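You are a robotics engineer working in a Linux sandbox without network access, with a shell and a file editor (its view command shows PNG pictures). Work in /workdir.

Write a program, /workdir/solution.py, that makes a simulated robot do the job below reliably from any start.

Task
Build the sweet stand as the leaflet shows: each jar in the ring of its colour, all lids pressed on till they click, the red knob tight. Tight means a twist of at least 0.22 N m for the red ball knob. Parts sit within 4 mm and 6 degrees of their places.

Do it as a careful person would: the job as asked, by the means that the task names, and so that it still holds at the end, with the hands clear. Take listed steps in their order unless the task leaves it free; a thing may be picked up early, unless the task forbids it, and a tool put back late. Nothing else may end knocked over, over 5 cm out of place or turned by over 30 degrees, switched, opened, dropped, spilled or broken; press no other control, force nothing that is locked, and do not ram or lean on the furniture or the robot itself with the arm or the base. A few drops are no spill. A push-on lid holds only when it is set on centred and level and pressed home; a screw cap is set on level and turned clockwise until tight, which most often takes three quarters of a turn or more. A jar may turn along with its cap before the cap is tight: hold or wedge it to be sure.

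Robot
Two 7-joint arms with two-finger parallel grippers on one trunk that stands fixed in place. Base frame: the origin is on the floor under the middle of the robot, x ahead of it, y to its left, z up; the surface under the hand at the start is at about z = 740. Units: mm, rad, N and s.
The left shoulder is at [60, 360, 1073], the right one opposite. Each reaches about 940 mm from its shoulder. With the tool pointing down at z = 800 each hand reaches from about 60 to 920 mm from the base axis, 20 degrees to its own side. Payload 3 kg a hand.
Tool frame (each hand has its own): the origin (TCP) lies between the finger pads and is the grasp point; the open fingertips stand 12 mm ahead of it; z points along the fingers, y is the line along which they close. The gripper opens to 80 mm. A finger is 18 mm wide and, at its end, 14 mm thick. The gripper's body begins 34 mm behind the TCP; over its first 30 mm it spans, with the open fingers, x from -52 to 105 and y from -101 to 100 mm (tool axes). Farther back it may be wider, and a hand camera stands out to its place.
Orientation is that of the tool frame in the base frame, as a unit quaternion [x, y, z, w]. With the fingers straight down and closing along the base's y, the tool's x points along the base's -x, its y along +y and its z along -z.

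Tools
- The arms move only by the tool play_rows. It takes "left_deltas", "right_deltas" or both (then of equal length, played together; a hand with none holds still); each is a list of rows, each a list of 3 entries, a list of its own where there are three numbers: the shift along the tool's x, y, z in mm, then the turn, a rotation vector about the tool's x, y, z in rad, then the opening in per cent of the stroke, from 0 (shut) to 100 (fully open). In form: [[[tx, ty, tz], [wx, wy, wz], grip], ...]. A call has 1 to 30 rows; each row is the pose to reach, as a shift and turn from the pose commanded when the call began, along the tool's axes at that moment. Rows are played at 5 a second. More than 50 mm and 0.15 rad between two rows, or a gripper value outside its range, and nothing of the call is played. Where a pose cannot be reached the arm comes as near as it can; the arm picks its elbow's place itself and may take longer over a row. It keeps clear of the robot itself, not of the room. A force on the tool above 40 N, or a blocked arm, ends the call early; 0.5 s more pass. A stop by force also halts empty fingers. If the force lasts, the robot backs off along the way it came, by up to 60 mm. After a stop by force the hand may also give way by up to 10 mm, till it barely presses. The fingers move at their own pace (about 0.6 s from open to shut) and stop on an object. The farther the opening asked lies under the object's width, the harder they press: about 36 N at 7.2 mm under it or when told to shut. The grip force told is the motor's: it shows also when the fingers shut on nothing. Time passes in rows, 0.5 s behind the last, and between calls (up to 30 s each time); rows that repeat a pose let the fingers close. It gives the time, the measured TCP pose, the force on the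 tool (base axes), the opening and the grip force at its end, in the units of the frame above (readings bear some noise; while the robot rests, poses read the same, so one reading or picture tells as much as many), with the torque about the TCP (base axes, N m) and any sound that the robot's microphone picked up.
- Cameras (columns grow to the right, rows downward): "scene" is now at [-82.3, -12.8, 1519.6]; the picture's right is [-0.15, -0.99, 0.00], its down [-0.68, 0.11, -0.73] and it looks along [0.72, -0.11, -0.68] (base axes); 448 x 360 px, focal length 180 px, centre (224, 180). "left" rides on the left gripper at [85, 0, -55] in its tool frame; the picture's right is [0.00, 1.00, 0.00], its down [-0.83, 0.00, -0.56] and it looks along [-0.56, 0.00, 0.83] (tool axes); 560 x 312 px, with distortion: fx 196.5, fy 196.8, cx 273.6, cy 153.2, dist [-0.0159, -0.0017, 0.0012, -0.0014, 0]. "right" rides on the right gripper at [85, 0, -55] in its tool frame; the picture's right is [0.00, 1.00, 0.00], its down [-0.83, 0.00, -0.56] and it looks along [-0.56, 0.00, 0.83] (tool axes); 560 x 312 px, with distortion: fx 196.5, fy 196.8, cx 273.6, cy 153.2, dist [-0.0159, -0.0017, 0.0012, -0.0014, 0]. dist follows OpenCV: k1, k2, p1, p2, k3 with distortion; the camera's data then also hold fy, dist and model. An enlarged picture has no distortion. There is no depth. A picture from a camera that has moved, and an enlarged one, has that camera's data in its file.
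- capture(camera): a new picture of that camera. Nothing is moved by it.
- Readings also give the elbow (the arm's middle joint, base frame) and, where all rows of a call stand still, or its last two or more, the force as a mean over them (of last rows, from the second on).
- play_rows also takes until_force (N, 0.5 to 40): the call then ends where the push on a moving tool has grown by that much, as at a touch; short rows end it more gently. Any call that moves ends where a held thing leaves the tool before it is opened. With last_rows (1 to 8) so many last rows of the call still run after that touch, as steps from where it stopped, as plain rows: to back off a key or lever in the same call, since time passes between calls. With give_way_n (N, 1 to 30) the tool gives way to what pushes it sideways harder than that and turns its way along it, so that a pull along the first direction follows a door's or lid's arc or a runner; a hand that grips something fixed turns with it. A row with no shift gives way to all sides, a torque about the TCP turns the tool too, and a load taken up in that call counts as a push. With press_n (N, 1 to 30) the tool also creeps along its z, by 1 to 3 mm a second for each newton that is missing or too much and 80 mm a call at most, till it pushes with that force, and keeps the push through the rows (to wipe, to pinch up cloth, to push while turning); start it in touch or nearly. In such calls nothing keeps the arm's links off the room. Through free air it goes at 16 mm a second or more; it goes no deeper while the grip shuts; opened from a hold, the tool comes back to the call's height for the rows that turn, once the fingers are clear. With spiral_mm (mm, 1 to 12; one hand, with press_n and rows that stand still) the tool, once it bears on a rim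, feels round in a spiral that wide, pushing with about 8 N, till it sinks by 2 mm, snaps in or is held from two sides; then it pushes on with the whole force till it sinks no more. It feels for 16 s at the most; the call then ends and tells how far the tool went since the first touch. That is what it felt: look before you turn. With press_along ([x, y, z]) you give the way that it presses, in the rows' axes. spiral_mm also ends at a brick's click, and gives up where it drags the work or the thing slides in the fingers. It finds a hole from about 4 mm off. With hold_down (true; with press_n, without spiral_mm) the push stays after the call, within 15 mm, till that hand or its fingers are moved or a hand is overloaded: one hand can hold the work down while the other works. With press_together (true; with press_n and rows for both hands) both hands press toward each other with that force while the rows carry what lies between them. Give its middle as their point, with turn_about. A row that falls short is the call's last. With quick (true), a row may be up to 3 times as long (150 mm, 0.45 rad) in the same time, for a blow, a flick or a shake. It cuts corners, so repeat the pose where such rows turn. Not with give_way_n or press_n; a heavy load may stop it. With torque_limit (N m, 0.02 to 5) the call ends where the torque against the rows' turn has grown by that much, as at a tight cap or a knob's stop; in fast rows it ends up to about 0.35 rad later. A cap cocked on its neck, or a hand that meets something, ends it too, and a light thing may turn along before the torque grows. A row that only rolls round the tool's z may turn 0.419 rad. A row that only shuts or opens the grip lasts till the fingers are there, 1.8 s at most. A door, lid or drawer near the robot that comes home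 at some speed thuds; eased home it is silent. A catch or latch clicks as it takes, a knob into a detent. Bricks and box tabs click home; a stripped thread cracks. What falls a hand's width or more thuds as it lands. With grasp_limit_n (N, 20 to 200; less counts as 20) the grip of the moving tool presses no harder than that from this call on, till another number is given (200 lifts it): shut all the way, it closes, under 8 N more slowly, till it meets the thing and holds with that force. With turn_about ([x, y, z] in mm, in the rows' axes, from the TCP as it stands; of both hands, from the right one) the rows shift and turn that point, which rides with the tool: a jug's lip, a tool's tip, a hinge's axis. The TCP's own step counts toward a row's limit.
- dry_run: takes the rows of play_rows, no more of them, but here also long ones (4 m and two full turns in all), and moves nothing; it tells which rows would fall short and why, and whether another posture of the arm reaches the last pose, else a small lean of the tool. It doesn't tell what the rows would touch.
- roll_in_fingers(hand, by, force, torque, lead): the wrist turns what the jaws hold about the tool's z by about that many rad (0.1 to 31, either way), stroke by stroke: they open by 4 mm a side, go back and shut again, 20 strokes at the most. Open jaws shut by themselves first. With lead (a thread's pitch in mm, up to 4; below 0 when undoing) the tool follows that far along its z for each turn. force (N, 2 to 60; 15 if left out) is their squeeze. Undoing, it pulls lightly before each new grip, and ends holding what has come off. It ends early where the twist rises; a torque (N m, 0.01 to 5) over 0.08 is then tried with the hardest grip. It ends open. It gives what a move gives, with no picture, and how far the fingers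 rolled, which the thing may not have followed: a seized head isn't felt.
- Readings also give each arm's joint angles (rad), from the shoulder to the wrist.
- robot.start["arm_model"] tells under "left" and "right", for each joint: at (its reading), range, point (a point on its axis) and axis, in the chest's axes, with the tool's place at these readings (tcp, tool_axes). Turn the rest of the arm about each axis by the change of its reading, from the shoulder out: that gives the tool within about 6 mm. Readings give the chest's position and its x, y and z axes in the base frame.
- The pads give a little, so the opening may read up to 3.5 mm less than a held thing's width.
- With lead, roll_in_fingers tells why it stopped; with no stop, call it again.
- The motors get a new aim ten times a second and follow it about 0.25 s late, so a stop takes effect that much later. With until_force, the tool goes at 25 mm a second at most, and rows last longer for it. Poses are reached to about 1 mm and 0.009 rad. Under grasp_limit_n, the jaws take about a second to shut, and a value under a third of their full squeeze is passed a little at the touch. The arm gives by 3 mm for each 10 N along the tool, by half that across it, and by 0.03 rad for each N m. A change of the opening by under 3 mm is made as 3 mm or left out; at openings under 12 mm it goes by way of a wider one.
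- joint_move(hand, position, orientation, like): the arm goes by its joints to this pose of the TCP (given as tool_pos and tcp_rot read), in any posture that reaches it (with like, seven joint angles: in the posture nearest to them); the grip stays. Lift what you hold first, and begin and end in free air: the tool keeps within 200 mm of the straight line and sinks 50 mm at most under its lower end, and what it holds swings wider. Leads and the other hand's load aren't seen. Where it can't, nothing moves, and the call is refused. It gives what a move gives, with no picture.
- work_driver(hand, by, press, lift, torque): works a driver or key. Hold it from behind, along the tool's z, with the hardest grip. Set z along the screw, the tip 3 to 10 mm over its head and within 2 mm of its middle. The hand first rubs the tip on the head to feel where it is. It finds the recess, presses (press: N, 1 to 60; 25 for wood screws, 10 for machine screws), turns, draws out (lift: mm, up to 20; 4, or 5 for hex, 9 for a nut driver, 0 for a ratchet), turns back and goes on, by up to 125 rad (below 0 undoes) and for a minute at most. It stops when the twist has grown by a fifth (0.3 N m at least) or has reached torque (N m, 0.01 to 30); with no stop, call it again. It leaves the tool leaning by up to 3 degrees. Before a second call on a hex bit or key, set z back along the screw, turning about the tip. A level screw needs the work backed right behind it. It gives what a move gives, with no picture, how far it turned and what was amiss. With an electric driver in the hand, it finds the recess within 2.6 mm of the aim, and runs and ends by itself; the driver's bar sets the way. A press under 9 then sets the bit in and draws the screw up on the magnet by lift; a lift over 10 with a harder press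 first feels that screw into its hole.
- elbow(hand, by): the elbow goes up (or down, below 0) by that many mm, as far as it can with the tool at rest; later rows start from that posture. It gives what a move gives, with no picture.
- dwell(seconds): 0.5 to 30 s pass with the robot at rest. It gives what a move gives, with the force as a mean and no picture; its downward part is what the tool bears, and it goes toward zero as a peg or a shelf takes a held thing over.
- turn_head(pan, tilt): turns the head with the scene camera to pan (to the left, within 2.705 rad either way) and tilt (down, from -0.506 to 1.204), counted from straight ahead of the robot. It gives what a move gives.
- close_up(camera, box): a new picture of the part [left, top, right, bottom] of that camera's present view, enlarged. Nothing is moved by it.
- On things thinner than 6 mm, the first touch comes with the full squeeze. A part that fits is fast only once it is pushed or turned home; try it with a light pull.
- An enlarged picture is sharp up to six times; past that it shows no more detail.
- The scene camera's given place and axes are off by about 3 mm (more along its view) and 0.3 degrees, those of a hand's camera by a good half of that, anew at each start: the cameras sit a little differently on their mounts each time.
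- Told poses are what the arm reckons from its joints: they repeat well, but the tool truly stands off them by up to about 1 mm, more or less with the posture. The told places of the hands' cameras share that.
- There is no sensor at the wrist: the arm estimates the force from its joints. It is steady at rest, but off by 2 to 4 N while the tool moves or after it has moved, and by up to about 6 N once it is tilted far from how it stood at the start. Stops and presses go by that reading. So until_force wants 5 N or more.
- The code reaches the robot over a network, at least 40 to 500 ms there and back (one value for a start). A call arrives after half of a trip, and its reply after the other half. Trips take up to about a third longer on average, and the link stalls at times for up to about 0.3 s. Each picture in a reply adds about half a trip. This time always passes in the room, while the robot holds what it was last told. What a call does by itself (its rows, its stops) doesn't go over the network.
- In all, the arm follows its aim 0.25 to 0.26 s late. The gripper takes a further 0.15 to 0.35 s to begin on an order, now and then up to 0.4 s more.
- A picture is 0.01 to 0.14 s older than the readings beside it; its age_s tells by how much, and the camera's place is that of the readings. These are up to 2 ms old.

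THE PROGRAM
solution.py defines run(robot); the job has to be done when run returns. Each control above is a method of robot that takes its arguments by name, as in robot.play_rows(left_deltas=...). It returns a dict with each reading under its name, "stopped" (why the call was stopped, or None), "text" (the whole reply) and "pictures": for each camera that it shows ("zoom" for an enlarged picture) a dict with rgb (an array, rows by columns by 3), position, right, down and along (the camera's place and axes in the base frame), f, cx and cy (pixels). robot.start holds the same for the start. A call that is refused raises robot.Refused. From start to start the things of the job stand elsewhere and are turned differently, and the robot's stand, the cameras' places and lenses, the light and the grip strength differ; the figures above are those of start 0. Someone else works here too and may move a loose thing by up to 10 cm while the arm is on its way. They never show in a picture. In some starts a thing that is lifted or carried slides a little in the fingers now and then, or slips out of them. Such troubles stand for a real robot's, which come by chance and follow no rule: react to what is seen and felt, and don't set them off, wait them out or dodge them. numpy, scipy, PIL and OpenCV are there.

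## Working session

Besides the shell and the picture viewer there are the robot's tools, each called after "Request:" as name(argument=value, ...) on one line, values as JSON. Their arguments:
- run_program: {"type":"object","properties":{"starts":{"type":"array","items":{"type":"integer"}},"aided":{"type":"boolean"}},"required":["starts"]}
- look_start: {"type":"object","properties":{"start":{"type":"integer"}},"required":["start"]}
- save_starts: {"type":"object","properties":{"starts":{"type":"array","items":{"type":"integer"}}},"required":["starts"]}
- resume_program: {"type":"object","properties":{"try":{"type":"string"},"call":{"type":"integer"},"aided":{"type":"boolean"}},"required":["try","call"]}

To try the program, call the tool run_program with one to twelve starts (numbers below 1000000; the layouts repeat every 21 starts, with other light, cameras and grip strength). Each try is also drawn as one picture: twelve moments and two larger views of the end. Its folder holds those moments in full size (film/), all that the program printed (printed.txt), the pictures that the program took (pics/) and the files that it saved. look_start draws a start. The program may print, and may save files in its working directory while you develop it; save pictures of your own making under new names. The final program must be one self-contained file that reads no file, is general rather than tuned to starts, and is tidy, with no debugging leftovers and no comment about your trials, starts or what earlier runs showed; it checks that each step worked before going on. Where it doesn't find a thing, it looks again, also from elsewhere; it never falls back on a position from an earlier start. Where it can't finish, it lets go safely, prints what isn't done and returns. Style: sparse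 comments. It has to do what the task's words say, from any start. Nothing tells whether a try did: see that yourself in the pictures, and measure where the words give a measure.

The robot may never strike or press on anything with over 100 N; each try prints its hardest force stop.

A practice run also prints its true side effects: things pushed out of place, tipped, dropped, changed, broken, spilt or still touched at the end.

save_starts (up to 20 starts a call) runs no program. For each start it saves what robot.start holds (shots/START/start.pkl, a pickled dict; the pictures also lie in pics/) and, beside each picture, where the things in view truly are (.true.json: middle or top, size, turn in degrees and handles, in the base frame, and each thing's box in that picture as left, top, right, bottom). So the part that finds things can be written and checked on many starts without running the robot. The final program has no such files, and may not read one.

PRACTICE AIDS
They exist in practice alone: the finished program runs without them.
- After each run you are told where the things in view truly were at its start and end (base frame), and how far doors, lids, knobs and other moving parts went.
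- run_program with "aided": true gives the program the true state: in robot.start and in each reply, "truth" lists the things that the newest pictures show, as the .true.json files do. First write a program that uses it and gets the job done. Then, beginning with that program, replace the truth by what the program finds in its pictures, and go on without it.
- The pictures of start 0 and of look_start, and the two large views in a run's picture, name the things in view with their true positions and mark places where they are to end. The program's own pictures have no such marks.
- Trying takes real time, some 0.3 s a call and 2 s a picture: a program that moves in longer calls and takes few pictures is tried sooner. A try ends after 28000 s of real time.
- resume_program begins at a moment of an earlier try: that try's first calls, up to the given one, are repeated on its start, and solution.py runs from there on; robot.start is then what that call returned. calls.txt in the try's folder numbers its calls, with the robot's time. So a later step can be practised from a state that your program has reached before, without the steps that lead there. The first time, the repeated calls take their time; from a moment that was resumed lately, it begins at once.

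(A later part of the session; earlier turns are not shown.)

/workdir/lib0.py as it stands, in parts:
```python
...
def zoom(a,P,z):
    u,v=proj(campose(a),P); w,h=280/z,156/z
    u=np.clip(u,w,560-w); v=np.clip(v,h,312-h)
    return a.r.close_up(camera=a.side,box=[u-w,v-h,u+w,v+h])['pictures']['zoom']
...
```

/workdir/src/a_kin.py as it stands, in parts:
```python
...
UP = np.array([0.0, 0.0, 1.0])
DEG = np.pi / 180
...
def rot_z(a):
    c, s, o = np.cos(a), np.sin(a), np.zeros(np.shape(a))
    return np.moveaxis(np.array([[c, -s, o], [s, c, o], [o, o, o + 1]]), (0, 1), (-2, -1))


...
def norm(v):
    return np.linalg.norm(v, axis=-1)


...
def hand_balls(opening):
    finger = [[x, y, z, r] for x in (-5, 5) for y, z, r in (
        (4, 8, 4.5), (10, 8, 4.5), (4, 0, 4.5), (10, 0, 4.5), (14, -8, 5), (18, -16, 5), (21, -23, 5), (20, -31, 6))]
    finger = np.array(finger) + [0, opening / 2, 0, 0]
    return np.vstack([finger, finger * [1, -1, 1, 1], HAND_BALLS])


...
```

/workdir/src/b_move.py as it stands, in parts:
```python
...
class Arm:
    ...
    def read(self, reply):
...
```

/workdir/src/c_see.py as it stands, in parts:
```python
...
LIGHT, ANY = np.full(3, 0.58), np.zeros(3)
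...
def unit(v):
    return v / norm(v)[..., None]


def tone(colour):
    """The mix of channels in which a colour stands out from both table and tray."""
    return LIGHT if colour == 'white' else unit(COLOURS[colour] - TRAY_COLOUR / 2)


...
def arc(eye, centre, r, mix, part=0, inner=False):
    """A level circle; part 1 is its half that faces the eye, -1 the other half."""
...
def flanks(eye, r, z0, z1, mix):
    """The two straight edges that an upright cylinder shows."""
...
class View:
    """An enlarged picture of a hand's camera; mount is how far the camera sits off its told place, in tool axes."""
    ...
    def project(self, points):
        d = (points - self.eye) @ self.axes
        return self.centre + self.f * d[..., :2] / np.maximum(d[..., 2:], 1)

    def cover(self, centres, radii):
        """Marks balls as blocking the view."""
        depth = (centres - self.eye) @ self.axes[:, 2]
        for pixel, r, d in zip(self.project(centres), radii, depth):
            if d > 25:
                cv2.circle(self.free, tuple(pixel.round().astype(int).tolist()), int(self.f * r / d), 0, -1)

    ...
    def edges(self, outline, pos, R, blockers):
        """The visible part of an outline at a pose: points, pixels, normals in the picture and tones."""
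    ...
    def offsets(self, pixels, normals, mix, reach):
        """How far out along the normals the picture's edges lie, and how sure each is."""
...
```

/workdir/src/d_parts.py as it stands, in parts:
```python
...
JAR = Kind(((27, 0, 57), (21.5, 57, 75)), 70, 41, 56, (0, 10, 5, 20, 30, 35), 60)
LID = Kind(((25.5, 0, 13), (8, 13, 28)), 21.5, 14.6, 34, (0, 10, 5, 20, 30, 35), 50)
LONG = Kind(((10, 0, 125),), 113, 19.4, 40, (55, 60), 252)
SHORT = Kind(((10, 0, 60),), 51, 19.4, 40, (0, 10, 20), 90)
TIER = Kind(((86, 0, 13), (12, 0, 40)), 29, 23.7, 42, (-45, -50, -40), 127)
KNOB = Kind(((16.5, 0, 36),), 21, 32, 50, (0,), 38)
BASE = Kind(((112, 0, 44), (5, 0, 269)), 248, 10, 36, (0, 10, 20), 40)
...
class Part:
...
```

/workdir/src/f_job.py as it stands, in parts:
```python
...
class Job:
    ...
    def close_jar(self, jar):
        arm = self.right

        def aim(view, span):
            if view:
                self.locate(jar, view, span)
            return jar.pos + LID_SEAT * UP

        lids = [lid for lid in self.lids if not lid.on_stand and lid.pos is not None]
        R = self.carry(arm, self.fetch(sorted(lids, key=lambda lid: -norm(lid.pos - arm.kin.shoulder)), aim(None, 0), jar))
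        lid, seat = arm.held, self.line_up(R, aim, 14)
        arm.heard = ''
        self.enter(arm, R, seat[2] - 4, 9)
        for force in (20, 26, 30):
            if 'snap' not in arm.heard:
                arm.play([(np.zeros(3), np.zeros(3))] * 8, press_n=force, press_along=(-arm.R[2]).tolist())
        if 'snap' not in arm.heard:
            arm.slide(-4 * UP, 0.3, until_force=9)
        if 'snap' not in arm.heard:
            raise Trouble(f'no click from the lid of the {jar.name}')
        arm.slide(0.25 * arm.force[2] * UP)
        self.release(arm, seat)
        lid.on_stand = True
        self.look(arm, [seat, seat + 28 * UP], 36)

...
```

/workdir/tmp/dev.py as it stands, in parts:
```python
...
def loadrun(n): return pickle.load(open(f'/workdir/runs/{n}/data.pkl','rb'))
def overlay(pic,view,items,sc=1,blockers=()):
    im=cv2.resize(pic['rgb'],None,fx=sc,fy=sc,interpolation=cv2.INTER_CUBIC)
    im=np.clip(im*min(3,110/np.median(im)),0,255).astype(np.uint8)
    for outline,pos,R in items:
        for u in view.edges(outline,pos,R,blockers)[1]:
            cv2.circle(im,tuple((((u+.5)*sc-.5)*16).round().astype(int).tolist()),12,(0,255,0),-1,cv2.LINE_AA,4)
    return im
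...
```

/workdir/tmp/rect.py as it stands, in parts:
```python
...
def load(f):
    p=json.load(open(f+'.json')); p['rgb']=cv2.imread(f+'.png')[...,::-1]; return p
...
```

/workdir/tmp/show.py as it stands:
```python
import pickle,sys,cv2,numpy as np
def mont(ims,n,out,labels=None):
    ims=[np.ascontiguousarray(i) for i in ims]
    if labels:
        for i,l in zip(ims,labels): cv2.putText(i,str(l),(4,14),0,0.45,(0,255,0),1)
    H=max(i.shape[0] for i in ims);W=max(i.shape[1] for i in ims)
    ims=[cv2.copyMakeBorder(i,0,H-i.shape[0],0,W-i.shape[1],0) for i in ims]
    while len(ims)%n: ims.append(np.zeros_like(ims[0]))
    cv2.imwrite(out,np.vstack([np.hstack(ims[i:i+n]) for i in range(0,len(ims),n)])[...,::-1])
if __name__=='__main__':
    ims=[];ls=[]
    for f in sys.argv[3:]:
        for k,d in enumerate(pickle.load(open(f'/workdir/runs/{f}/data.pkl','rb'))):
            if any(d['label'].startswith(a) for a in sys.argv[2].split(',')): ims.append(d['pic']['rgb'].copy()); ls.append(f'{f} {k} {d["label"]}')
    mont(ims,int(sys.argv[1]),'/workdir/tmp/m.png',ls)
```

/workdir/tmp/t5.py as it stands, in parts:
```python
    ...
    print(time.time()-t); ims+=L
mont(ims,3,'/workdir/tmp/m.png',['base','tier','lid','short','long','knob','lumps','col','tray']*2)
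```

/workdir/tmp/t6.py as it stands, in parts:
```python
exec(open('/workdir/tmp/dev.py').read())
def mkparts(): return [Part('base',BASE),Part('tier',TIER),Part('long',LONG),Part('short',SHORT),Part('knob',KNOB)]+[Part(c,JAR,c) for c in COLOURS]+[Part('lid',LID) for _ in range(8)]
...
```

```bash
cd /workdir; head -n -28 runs/011_start0/printed.txt | cut -c1-170
```

```text
    #1 mount_from pad_outline share 0.93 moved [-0.1  1.2 -0.3] tilt 179.6 
solution.py:1208: RuntimeWarning: invalid value encountered in arccos
  print(f'    #{views[0].n} {by} {name} share {out[2]:.2f} moved {out[0] - pos} tilt {np.arccos(min(1, out[1][2, 2])) / DEG:.1f} {e}')
    #2 mount_from pad_outline share 0.90 moved [-0.5  0.7 -1.4] tilt nan 
  [37] survey  cpu 10.5
  [37] plan ('right', 'blue jar', [601.0, 257.0, 744.0], [35, 120, -65]) cpu 5.4
    #12 locate blue jar share 0.39 moved [-0.   0.7  0. ] tilt 0.0 err [-0.5  1.6  0. ] prior [-0.5  0.9  0. ]
    #13 locate blue jar share 0.54 moved [0.1 1.  0. ] tilt 0.0 err [-0.5  2.6  0. ] prior [-0.5  1.6  0. ]
      CHEAT
  [65] take ('right', 'blue jar', 41.0) cpu 0.2
    #14 check_hold blue jar share 0.83 moved [ 0.7 -1.7  1.7] tilt 1.2 err [ 2.3 -2.1  4.3] prior [ 1.6 -0.4  2.5]
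    #14 locate base share 0.57 moved [ 1.4 -0.6  0. ] tilt 0.0 err [ 1.1 -0.9  0. ] prior [-0.3 -0.4  0. ] yaw -0.2
    #15 check_hold blue jar share 0.85 moved [ 0.6 -1.7  1.1] tilt 0.6 err [ 1.5 -2.2  3.3] prior [ 0.8 -0.5  2.1]
    #15 locate base share 0.60 moved [-0.4 -0.   0. ] tilt 0.0 err [ 0.7 -1.   0. ] prior [ 1.1 -0.9  0. ] yaw -0.3
  [81] sink 772 6.5 force [-0.9  0.   2.8] cpu 0.0
    #16 locate blue jar share 0.50 moved [ 1.6 -1.8  0. ] tilt 0.0 err [ 2.1 -3.5  0. ] prior [ 0.5 -1.7  0. ]
      CHEAT
  [84] seat_jar blue jar DONE cpu 8.4
  [84] plan ('right', 'green jar', [713.0, 30.0, 744.0], [10, 55, 100]) cpu 3.7
    #17 locate green jar share 0.50 moved [-0.7 -2.7  0. ] tilt 0.0 err [-0.4 -1.9  0. ] prior [0.3 0.9 0. ]
      CHEAT
    #18 locate green jar share 0.10 moved [2.9 0.6 0. ] tilt 0.0 err [ 48.9 -25.4   0. ] prior [ 46. -26.   0.]
the green jar is not where it was
  [134] survey  cpu 7.6
  [134] plan ('right', 'green jar', [667.0, 56.0, 744.0], [10, 15, 100]) cpu 3.6
    #28 locate green jar share 0.53 moved [ 2.  -0.8  0. ] tilt 0.0 err [ 1.8 -0.   0. ] prior [-0.2  0.8  0. ]
    #29 locate green jar share 0.59 moved [-0.1  0.2  0. ] tilt 0.0 err [1.7 0.1 0. ] prior [ 1.8 -0.   0. ]
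  [158] take ('right', 'green jar', 41.3) cpu 0.2
    #30 check_hold green jar share 0.90 moved [ 0.3 -1.2  2.7] tilt 0.6 err [0.9 0.3 4.2] prior [0.6 1.5 1.4]
    #30 locate base share 0.85 moved [-0.6  1.9  0. ] tilt 0.0 err [0.1 1.  0. ] prior [ 0.7 -1.   0. ] yaw -0.4
    #31 check_hold green jar share 0.84 moved [ 0.4 -1.5  2.6] tilt 0.5 err [ 0.7 -0.2  4.2] prior [0.3 1.3 1.6]
    #31 locate base share 0.83 moved [ 0.1 -0.4  0. ] tilt 0.0 err [0.2 0.6 0. ] prior [0.1 1.  0. ] yaw -0.4
  [202] sink 772 4.8 force [-1.3  0.7  2. ] cpu 0.0
    #32 locate green jar share 0.63 moved [0.5 1.9 0. ] tilt 0.0 err [-0.2  1.3  0. ] prior [-0.6 -0.5  0. ]
  [206] seat_jar green jar DONE cpu 34.6
  [206] plan ('right', 'orange jar', [605.0, 29.0, 744.0], [0, 55, -30]) cpu 2.2
    #33 locate orange jar share 0.57 moved [-2.3 -2.6  0. ] tilt 0.0 err [-0.  -1.7  0. ] prior [2.2 0.9 0. ]
    #34 locate orange jar share 0.63 moved [1.8 2.9 0. ] tilt 0.0 err [1.8 1.2 0. ] prior [-0.  -1.7  0. ]
      CHEAT
  [226] take ('right', 'orange jar', 40.6) cpu 4.7
    #35 check_hold orange jar share 0.83 moved [ 1.1 -0.6  3.3] tilt 1.4 err [ 1.9 -0.6  3.7] prior [0.8 0.1 0.4]
    #35 locate base share 0.66 moved [ 0.8 -1.1  0. ] tilt 0.0 err [ 1.  -0.5  0. ] prior [0.2 0.6 0. ] yaw -0.2
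    #36 check_hold orange jar share 0.91 moved [ 1.  -0.5  3.2] tilt 1.1 err [ 1.3 -0.4  3.9] prior [0.3 0.1 0.7]
    #36 locate base share 0.72 moved [-0.2 -0.   0. ] tilt 0.0 err [ 0.8 -0.5  0. ] prior [ 1.  -0.5  0. ] yaw -0.1
  [234] sink 772 4.3 force [-1.   1.2  1.6] cpu 0.0
    #37 locate orange jar share 0.67 moved [ 1.5 -0.8  0. ] tilt 0.0 err [ 2.  -0.9  0. ] prior [ 0.4 -0.2  0. ]
      CHEAT
  [237] seat_jar orange jar DONE cpu 7.4
  [237] plan ('right', 'yellow jar', [601.0, 105.0, 744.0], [0, 70, 30]) cpu 1.6
    #38 locate yellow jar share 0.52 moved [ 1.8 -2.4  0. ] tilt 0.0 err [-0.3 -1.8  0. ] prior [-2.1  0.6  0. ]
      CHEAT
    #39 locate yellow jar share 0.61 moved [1.1 1.5 0. ] tilt 0.0 err [1.1 1.5 0. ] prior [0. 0. 0.]
      CHEAT
  [251] take ('right', 'yellow jar', 41.3) cpu 0.2
    #40 check_hold yellow jar share 0.90 moved [0.5 0.1 3.6] tilt 1.1 err [ 1.8 -0.5  3.9] prior [ 1.3 -0.6  0.2]
    #40 locate base share 0.93 moved [0.8 0.7 0. ] tilt 0.0 err [1.6 0.2 0. ] prior [ 0.8 -0.5  0. ] yaw -0.2
    #41 check_hold yellow jar share 0.91 moved [ 0.1 -0.1  4. ] tilt 0.4 err [ 1.  -0.6  4.5] prior [ 0.9 -0.5  0.5]
    #41 locate base share 0.88 moved [-0.4 -0.2  0. ] tilt 0.0 err [ 1.1 -0.   0. ] prior [1.6 0.2 0. ] yaw -0.2
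  [264] sink 772 4.1 force [0.2 1.5 0.8] cpu 0.0
    #42 locate yellow jar share 0.67 moved [1.4 0.3 0. ] tilt 0.0 err [1.7 1.1 0. ] prior [0.4 0.8 0. ]
      CHEAT
  [268] seat_jar yellow jar DONE cpu 4.5
  [268] plan ('right', 'red jar', [712.0, 182.0, 744.0], [20, 50, 20]) cpu 2.9
    #43 locate red jar share 0.59 moved [1.8 0.3 0. ] tilt 0.0 err [2.1 1.4 0. ] prior [0.3 1.2 0. ]
      CHEAT
    #44 locate red jar share 0.56 moved [2.2 1.8 0. ] tilt 0.0 err [2.2 1.8 0. ] prior [0. 0. 0.]
      CHEAT
  [287] take ('right', 'red jar', 41.0) cpu 1.1
    #45 check_hold red jar share 0.78 moved [1.  0.1 3.4] tilt 0.9 err [ 1.1 -0.3  4.3] prior [ 0.1 -0.4  0.9] truetilt 1
    #45 locate base share 0.69 moved [0.3 0.3 0. ] tilt 0.0 err [1.4 0.3 0. ] prior [ 1.1 -0.   0. ] yaw -0.2
    #46 check_hold red jar share 0.91 moved [1.2 0.2 3. ] tilt 0.7 err [ 2.2 -0.3  3.8] prior [ 1.  -0.5  0.8] truetilt 1
    #46 locate base share 0.75 moved [-0.1 -0.3  0. ] tilt 0.0 err [1.3 0.  0. ] prior [1.4 0.3 0. ] yaw -0.0
  [299] sink 772 4.9 force [-1.2  1.6  0.1] cpu 0.0
    #47 locate red jar share 0.60 moved [2.1 1.3 0. ] tilt 0.0 err [2.4 0.4 0. ] prior [ 0.3 -1.   0. ]
      CHEAT
  [302] seat_jar red jar DONE cpu 5.1
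  [302] plan ('right', 'lid', [823.0, -386.0, 744.0], [35, 5, -65]) cpu 5.5
    #48 locate lid share 0.87 moved [2.  0.2 0. ] tilt 0.0 err [ 0.5 -0.4  0. ] prior [-1.6 -0.6  0. ]
    #49 locate lid share 0.64 moved [-0.5 -0.1  0. ] tilt 0.0 err [-0.1 -0.5  0. ] prior [ 0.5 -0.4  0. ]
  [321] take ('right', 'lid', 14.4) cpu 0.4
    #50 check_hold lid share 0.76 moved [ 0.5 -0.9  0.4] tilt 1.4 err [ 0.5 -0.9 -0.4] prior [ 0.  -0.  -0.8]
    #50 locate blue jar share 0.49 moved [-2.5  0.6  0. ] tilt 0.0 err [-2.2  1.9  0. ] prior [0.4 1.3 0. ]
      CHEAT
    #51 check_hold lid share 0.51 moved [ 0.   0.  -1.7] tilt 3.7 err [ 1.  -0.5 -2.5] prior [ 1.  -0.6 -0.8]
    #51 locate blue jar share 0.00 moved [0. 0. 0.] tilt 0.0 err [0. 0. 0.] prior [0. 0. 0.]
      CHEAT
  [336] sink 838 4.7 force [-1.6 -0.2  2.8] cpu 0.0
    ! 338.1 ['heard: snap']
  [343] close_jar blue jar DONE cpu 9.4
  [343] plan ('right', 'lid', [736.0, -343.0, 744.0], [0, 40, 5]) cpu 2.3
    #53 locate lid share 0.44 moved [1.1 0.2 0. ] tilt 0.0 err [-0.2 -0.5  0. ] prior [-1.2 -0.7  0. ]
    #54 locate lid share 0.65 moved [0.4 0.  0. ] tilt 0.0 err [ 0.3 -0.5  0. ] prior [-0.2 -0.5  0. ]
  [369] take ('right', 'lid', 14.4) cpu 5.3
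    #55 check_hold lid share 0.85 moved [ 1.2  0.1 -1.6] tilt 0.0 err [ 1.9 -0.6 -0.9] prior [ 0.7 -0.7  0.7]
    #55 locate green jar share 0.94 moved [-10.6  -2.9   0. ] tilt 0.0 err [-9.3 -1.7  0. ] prior [1.2 1.2 0. ]
      CHEAT
    #56 check_hold lid share 0.77 moved [1.1 0.  0.9] tilt 4.3 err [ 1.9 -0.6  1.2] prior [ 0.7 -0.6  0.3]
    #56 locate green jar share 0.48 moved [-2.6  0.1  0. ] tilt 0.0 err [-2.6  0.1  0. ] prior [0. 0. 0.]
      CHEAT
  [383] sink 838 5.5 force [0.2 2.7 2. ] cpu 0.0
    ! 385.4 ['heard: snap']
  [390] close_jar green jar DONE cpu 11.2
  [390] plan ('right', 'lid', [649.0, -416.0, 744.0], [0, -5, 65]) cpu 2.4
    #58 locate lid share 0.54 moved [ 1.9 -0.2  0. ] tilt 0.0 
    #59 locate lid share 0.43 moved [-0.8 -0.2  0. ] tilt 0.0 
  [408] take ('right', 'lid', 14.4) cpu 2.4
    #60 check_hold lid share 0.87 moved [ 0.4  0.7 -1.7] tilt 0.2 
    #60 locate orange jar share 0.34 moved [-5.3  1.7  0. ] tilt 0.0 err [-4.9  2.2  0. ] prior [0.4 0.5 0. ]
      CHEAT
    #61 check_hold lid share 0.77 moved [0.4 0.6 1.6] tilt 5.0 
    #61 locate orange jar share 0.42 moved [ 0.9 -2.   0. ] tilt 0.0 err [ 0.9 -2.   0. ] prior [0. 0. 0.]
      CHEAT
  [422] sink 838 5.4 force [-0.8  2.2  1.3] cpu 0.0
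    ! 424.4 ['heard: snap']
  [428] close_jar orange jar DONE cpu 8.3
  [428] plan ('right', 'lid', [605.0, -582.0, 744.0], [0, -25, 30]) cpu 2.1
    #63 locate lid share 0.65 moved [ 1.4 -0.7  0. ] tilt 0.0 
    #64 locate lid share 0.57 moved [-0.1  0.   0. ] tilt 0.0 
  [452] take ('right', 'lid', 14.4) cpu 6.0
    #65 check_hold lid share 0.90 moved [ 0.9  0.5 -1.2] tilt 0.0 
    #65 locate yellow jar share 0.45 moved [ 0.8 -2.   0. ] tilt 0.0 err [ 1.3 -2.   0. ] prior [ 0.4 -0.   0. ]
      CHEAT
    #66 check_hold lid share 0.88 moved [ 0.9  0.5 -2.3] tilt 1.0 
    #66 locate yellow jar share 0.49 moved [-0.7 -1.6  0. ] tilt 0.0 err [-0.7 -1.6  0. ] prior [0. 0. 0.]
  [461] sink 838 5.3 force [0.8 0.9 2.2] cpu 0.0
    ! 465.6 ['heard: snap']
  [470] close_jar yellow jar DONE cpu 8.3
  [470] plan ('right', 'lid', [597.0, -194.0, 740.0], [0, -5, 35]) cpu 1.3
    #68 locate lid share 0.42 moved [0.8 0.6 0. ] tilt 0.0 err [1.5 0.1 0. ] prior [ 0.8 -0.5  0. ]
    #69 locate lid share 0.56 moved [-0.6 -0.5  0. ] tilt 0.0 err [ 0.9 -0.4  0. ] prior [1.5 0.1 0. ]
  [483] take ('right', 'lid', 14.7) cpu 0.4
    #70 check_hold lid share 0.89 moved [ 0.9  0.6 -1. ] tilt 1.0 err [ 1.3  0.5 -1. ] prior [ 0.4 -0.2  0.1]
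    #70 locate red jar share 0.40 moved [ 2.7 -4.3  0. ] tilt 0.0 err [ 2.7 -4.3  0. ] prior [0. 0. 0.]
      CHEAT
    #71 check_hold lid share 0.87 moved [ 0.9  0.8 -1.8] tilt 0.0 err [ 1.1  0.5 -2. ] prior [ 0.1 -0.3 -0.2]
    #71 locate red jar share 0.43 moved [-0.1  4.4  0. ] tilt 0.0 err [-0.1  4.4  0. ] prior [0. 0. 0.]
      CHEAT
  [492] sink 838 5.4 force [-0.5  0.6  1.9] cpu 0.0
    ! 494.4 ['heard: snap']
  [499] close_jar red jar DONE cpu 2.1
    #73 find_rod base share 0.88 moved [-1.   0.3  0. ] tilt 0.0 err [0.3 0.3 0. ] prior [1.3 0.  0. ] yaw 0.0
  [503] plan ('right', 'long sleeve', [822.0, 257.0, 744.0], None) cpu 1.0
  [503] plan ('right', 'long sleeve', [600.0, -60.0, 740.0], [55, -10, 110]) cpu 3.5
  [512] plan ('left', 'long sleeve', [822.0, 257.0, 744.0], [0, -5, -35]) cpu 2.4
    #74 locate long sleeve share 0.79 moved [-0.6  1.7  0. ] tilt 0.0 err [0.  0.3 0. ] prior [ 0.6 -1.5  0. ]
    #75 locate long sleeve share 0.83 moved [ 0.1 -0.3  0. ] tilt 0.0 err [ 0.2 -0.   0. ] prior [0.  0.3 0. ]
  [528] take ('left', 'long sleeve', 19.8) cpu 0.2
  [536] sink 728 11.7 force [0.7 0.1 0.8] cpu 0.0
```

View /workdir/runs/011_start0/film.png

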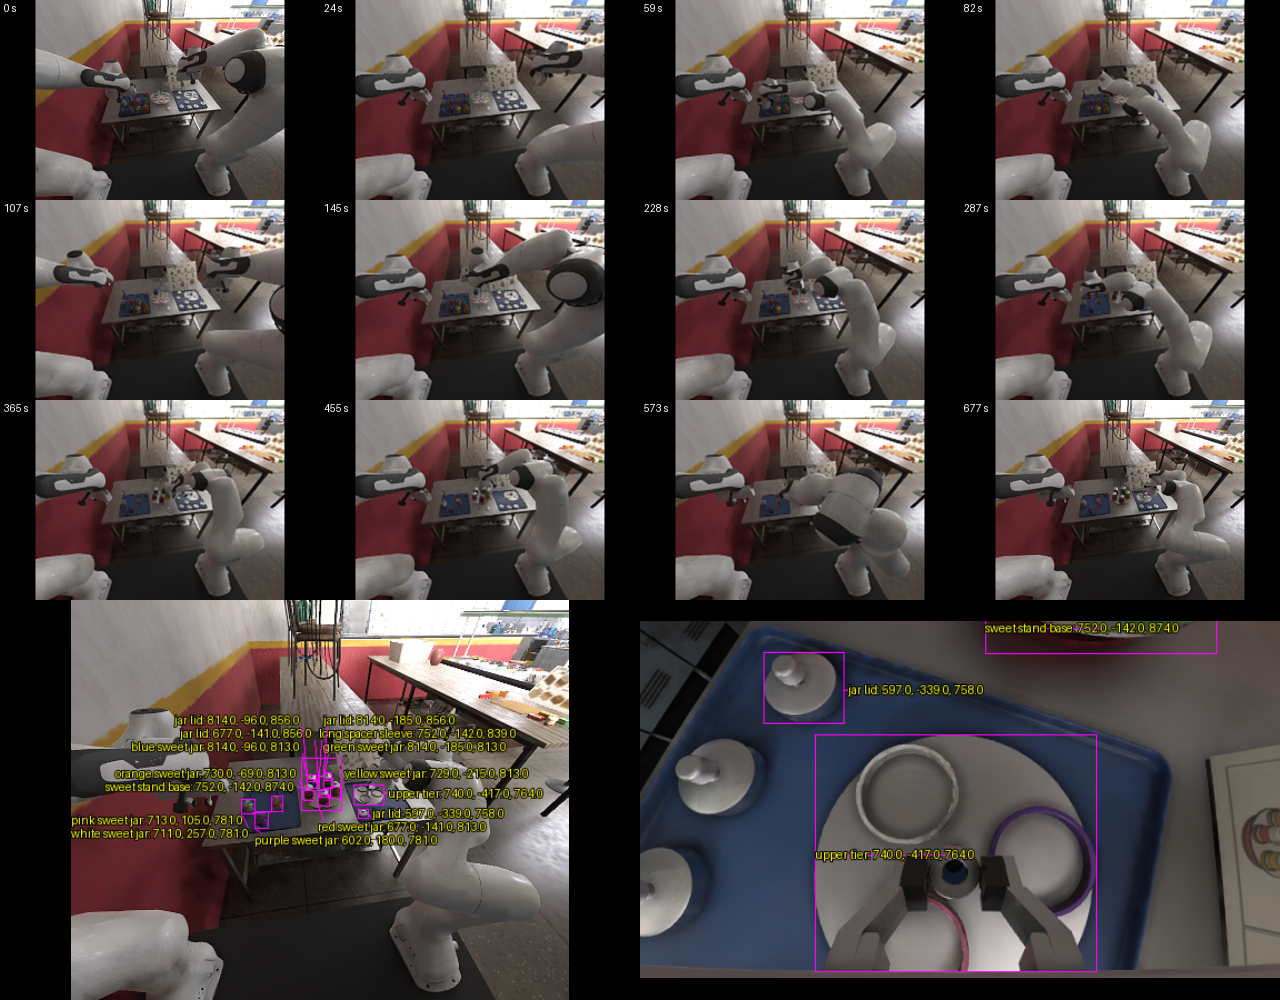

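```bash
cd /workdir && cat >> tmp/dev.py <<'E'
class Run:
    def __init__(s,n):
        s.name=n; s.log=pickle.load(open(f'/workdir/runs/{n}/log.pkl','rb')); s.pics={d['n']:d for d in s.log if d['k']=='pic'}
        s.files=sorted(glob.glob(f'/workdir/runs/{n}/pics/*zoom.png'),key=lambda f:int(f.split('/')[-1].split('_')[0])); s.files=s.files[len(s.files)-len(s.pics):] if len(s.files)>len(s.pics) else s.files
        s.matches=[d for d in s.log if d['k']=='match' and d['by'] not in('refine','mount_from')]
    def pic(s,n): return dict(s.pics[n]['cam'],rgb=cv2.imread(s.files[n-1])[...,::-1].copy())
    def view(s,n):
        d=s.pics[n]; v=View(s.pic(n),d['mount']); f=hand_balls(d['opening'])[:32]; v.cover(v.p+f[:,:3]@v.R.T,f[:,3]+2); return v
def part_of(name):
    k={'base':BASE,'upper tier':TIER,'long sleeve':LONG,'short sleeve':SHORT,'lid':LID,'knob':KNOB}.get(name,JAR)
    return Part(name,k,name.split()[0] if k is JAR else None)
E
cat > tmp/ov.py <<'E'
exec(open('/workdir/tmp/dev.py').read())
# usage: ov.py run mode(true|out) ncols n...
r=Run(sys.argv[1]); ims=[]; ls=[]
for n in map(int,sys.argv[4:]):
    v=r.view(n); pic=r.pic(n); im=np.clip(pic['rgb']*min(3,110/np.median(pic['rgb'])),0,255).astype(np.uint8)
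    for m in r.matches:
        if m['ns']==[n] and sys.argv[2]!='none':
            o=part_of(m['name']).outline if m['outline']=='outline' else globals()[m['outline']]
            pos,R=(m['true'][0],rot_z(m['true'][1]*DEG)) if sys.argv[2]=='true' and m['true'] else m['out'][:2]
            for u in v.edges(o,pos,R,m['blockers'])[1]: cv2.circle(im,tuple((u*16).round().astype(int).tolist()),14,(0,255,0),-1,cv2.LINE_AA,4)
    ims.append(im); ls.append(n)
mont(ims,int(sys.argv[3]),'/workdir/tmp/m.png',ls)
E
export OPENBLAS_NUM_THREADS=1; ls runs/011_start0/pics | wc -l; python3 tmp/ov.py 011_start0 true 3 12 13 15 16 33 34 36 37 50 51 55 56
```

```text
176
```

View /workdir/tmp/m.png

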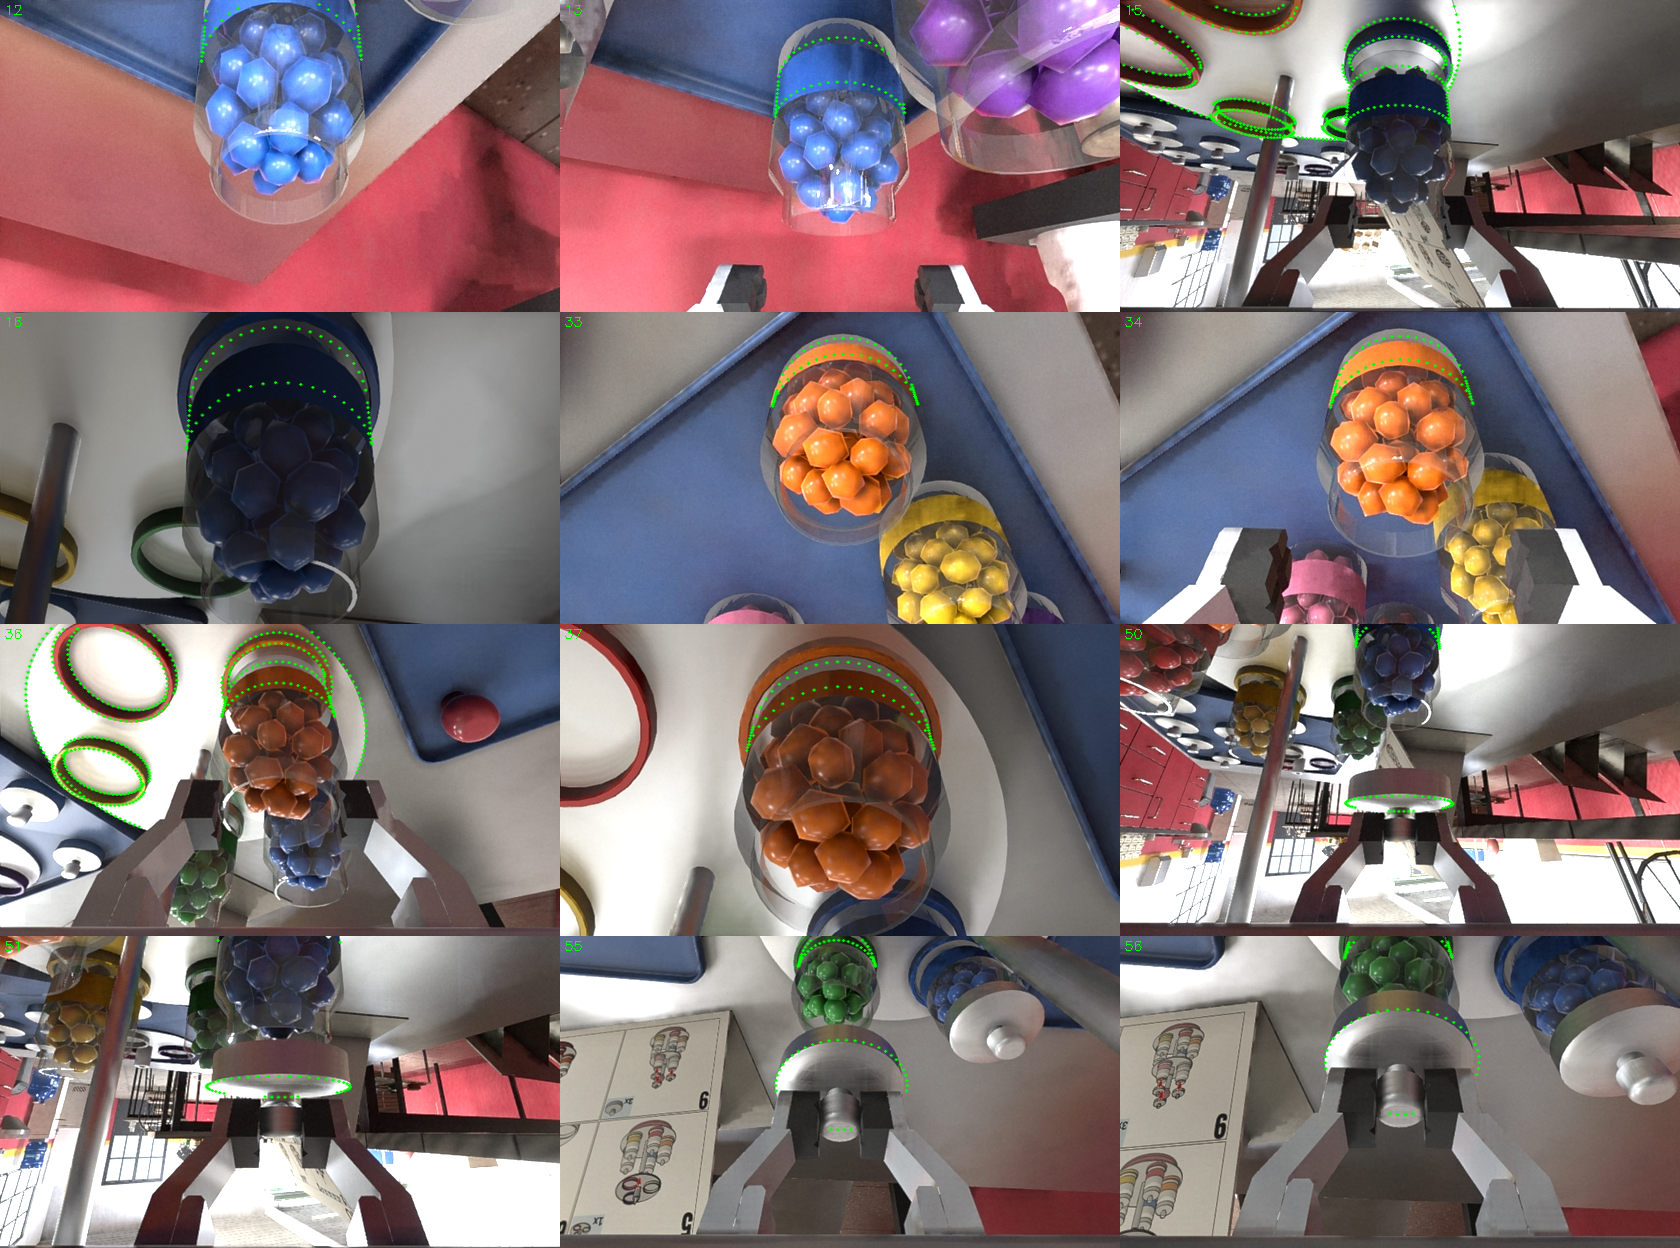

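```bash
cd /workdir && cat > tmp/cal.py <<'E'
exec(open('/workdir/tmp/dev.py').read())
def calibrate(cases,prims,free=(1,1,0.3),iters=(8,6,4,3,3,2.5)):
    """cases: (view,pos,R,blockers,colour); prims: name -> [fn(eye,r,z,colour), r, z]"""
    names=list(prims); P=np.array([prims[n][1:] for n in names],float); D=np.zeros((len(cases),3))
    for reach in iters:
        A=[];b=[];w=[];tag=[]
        for c,(v,pos,R,bl,col) in enumerate(cases):
            for k,n in enumerate(names):
                o=lambda eye:prims[n][0](eye,*P[k],col)
                if not len(o(R.T@(v.eye-pos-D[c]))): continue
                pts,u,nn,mix=v.edges(o,pos+D[c],R,bl)
                if len(pts)<3: continue
                off,sure=v.offsets(u,nn,mix,reach); rad=unit((pts-pos-D[c])*[1,1,0])
                g=lambda d:((v.project(pts+.01*d)-u)*nn).sum(1)/.01
                J=np.zeros((len(pts),2*len(names)+3*len(cases))); J[:,2*k]=g(rad); J[:,2*k+1]=g(UP)
                for a in range(3): J[:,2*len(names)+3*c+a]=g(np.eye(3)[a])
                A.append(J); b.append(off); w.append(sure); tag+= [k]*len(off)
        A,b,w=map(np.concatenate,(A,b,w)); tag=np.array(tag); x=np.zeros(A.shape[1]); prior=np.r_[np.full(2*len(names),.3),np.tile(12/np.array(free)**2,len(cases))]; x0=np.r_[np.zeros(2*len(names)),D.ravel()]
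        for _ in range(5):
            ww=w/(1+((b-A@x)/(.25*reach))**2); x=np.linalg.solve(A.T*ww@A+np.diag(prior),A.T*ww@b-prior*x0)
        P+=x[:2*len(names)].reshape(-1,2); D+=x[2*len(names):].reshape(-1,3)
    good=w*(abs(b-A@x)<1.2)
    for k,n in enumerate(names): print(f'{n:14s} r {P[k,0]:.2f} z {P[k,1]:.2f} share {good[tag==k].mean():.2f} n {(tag==k).sum()}')
    print('pose rms',np.sqrt((D**2).mean(0)))
def cases_of(runs,pred):
    out=[]
    for n in runs:
        r=Run(n)
        for m in r.matches:
            if pred(m) and m['true'] and m['true'][2]<1.5 and norm(m['true'][0]-m['pos'])<15:
                out.append((r.view(m['ns'][0]),m['true'][0],rot_z(m['true'][1]*DEG),m['blockers'],m['name'].split()[0]))
    return out
A=lambda part,mix=ANY,inner=False:(lambda eye,r,z,c:arc(eye,z*UP,r,(ANY if c=='white' else tone(c)) if mix is None else mix,part,inner))
F=lambda z0,z1,mix=ANY:(lambda eye,r,z,c:flanks(eye,r,z0,z1,(ANY if c=='white' else tone(c)) if mix is None else mix))
if __name__=='__main__':
    runs=sys.argv[1:]
    C=cases_of(runs,lambda m:'jar' in m['name']); print(len(C))
    calibrate(C,{'band low':[A(1,None),27,15],'band high':[A(1),27,36.5],'band flanks':[F(15,36,None),27,0],'foot':[A(1),26.5,0.5],'glass flanks':[F(38,55),27,0],'mouth':[A(-1),20.8,75],'shoulder':[A(-1),26.8,57]},free=(1,1,.6))
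    C=cases_of(runs,lambda m:'lid' in m['name']); print(len(C))
    calibrate(C,{'top':[A(0),25.5,12],'low':[A(1),25.5,0],'flanks':[F(0,11),25.5,0],'knob far':[A(-1),7.5,27],'knob fl':[F(19,26),7.5,0]},free=(1,1,.6))
    C=cases_of(runs,lambda m:'long' in m['name']); print(len(C))
    calibrate(C,{'top':[A(0),10,125],'bore':[A(0,LIGHT,True),5.7,125],'flanks':[F(10,120),10,0],'low':[A(1),10,0]},free=(1,1,.6))
E
export OPENBLAS_NUM_THREADS=1; time python3 tmp/cal.py 011_start0;  python3 tmp/ov.py 011_start0 true 3 73 74 75 76 77 78 79 80 81 82 83 85
```

```text
36
band low       r 26.71 z 16.49 share 0.88 n 600
band high      r 26.90 z 36.36 share 0.88 n 728
band flanks    r 27.14 z 0.00 share 0.49 n 626
foot           r 26.76 z 3.59 share 0.83 n 419
glass flanks   r 26.64 z 0.00 share 0.75 n 576
mouth          r 20.58 z 74.64 share 0.68 n 644
shoulder       r 26.71 z 56.75 share 0.55 n 993
pose rms [0.53 0.41 0.1 ]
12
top            r 25.16 z 10.68 share 0.82 n 545
low            r 24.96 z 0.23 share 0.76 n 256
flanks         r 24.95 z -0.00 share 0.82 n 120
knob far       r 7.20 z 27.29 share 0.73 n 148
knob fl        r 7.92 z -0.00 share 0.84 n 48
pose rms [0.51 0.39 0.18]
5
top            r 9.86 z 124.85 share 0.73 n 144
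bore           r 5.34 z 125.00 share 0.61 n 150
flanks         r 10.02 z -0.00 share 0.87 n 182
low            r 9.55 z -0.72 share 0.67 n 46
pose rms [0.33 0.14 0.08]
real	0m8.126s
user	0m5.863s
sys	0m2.244s
```

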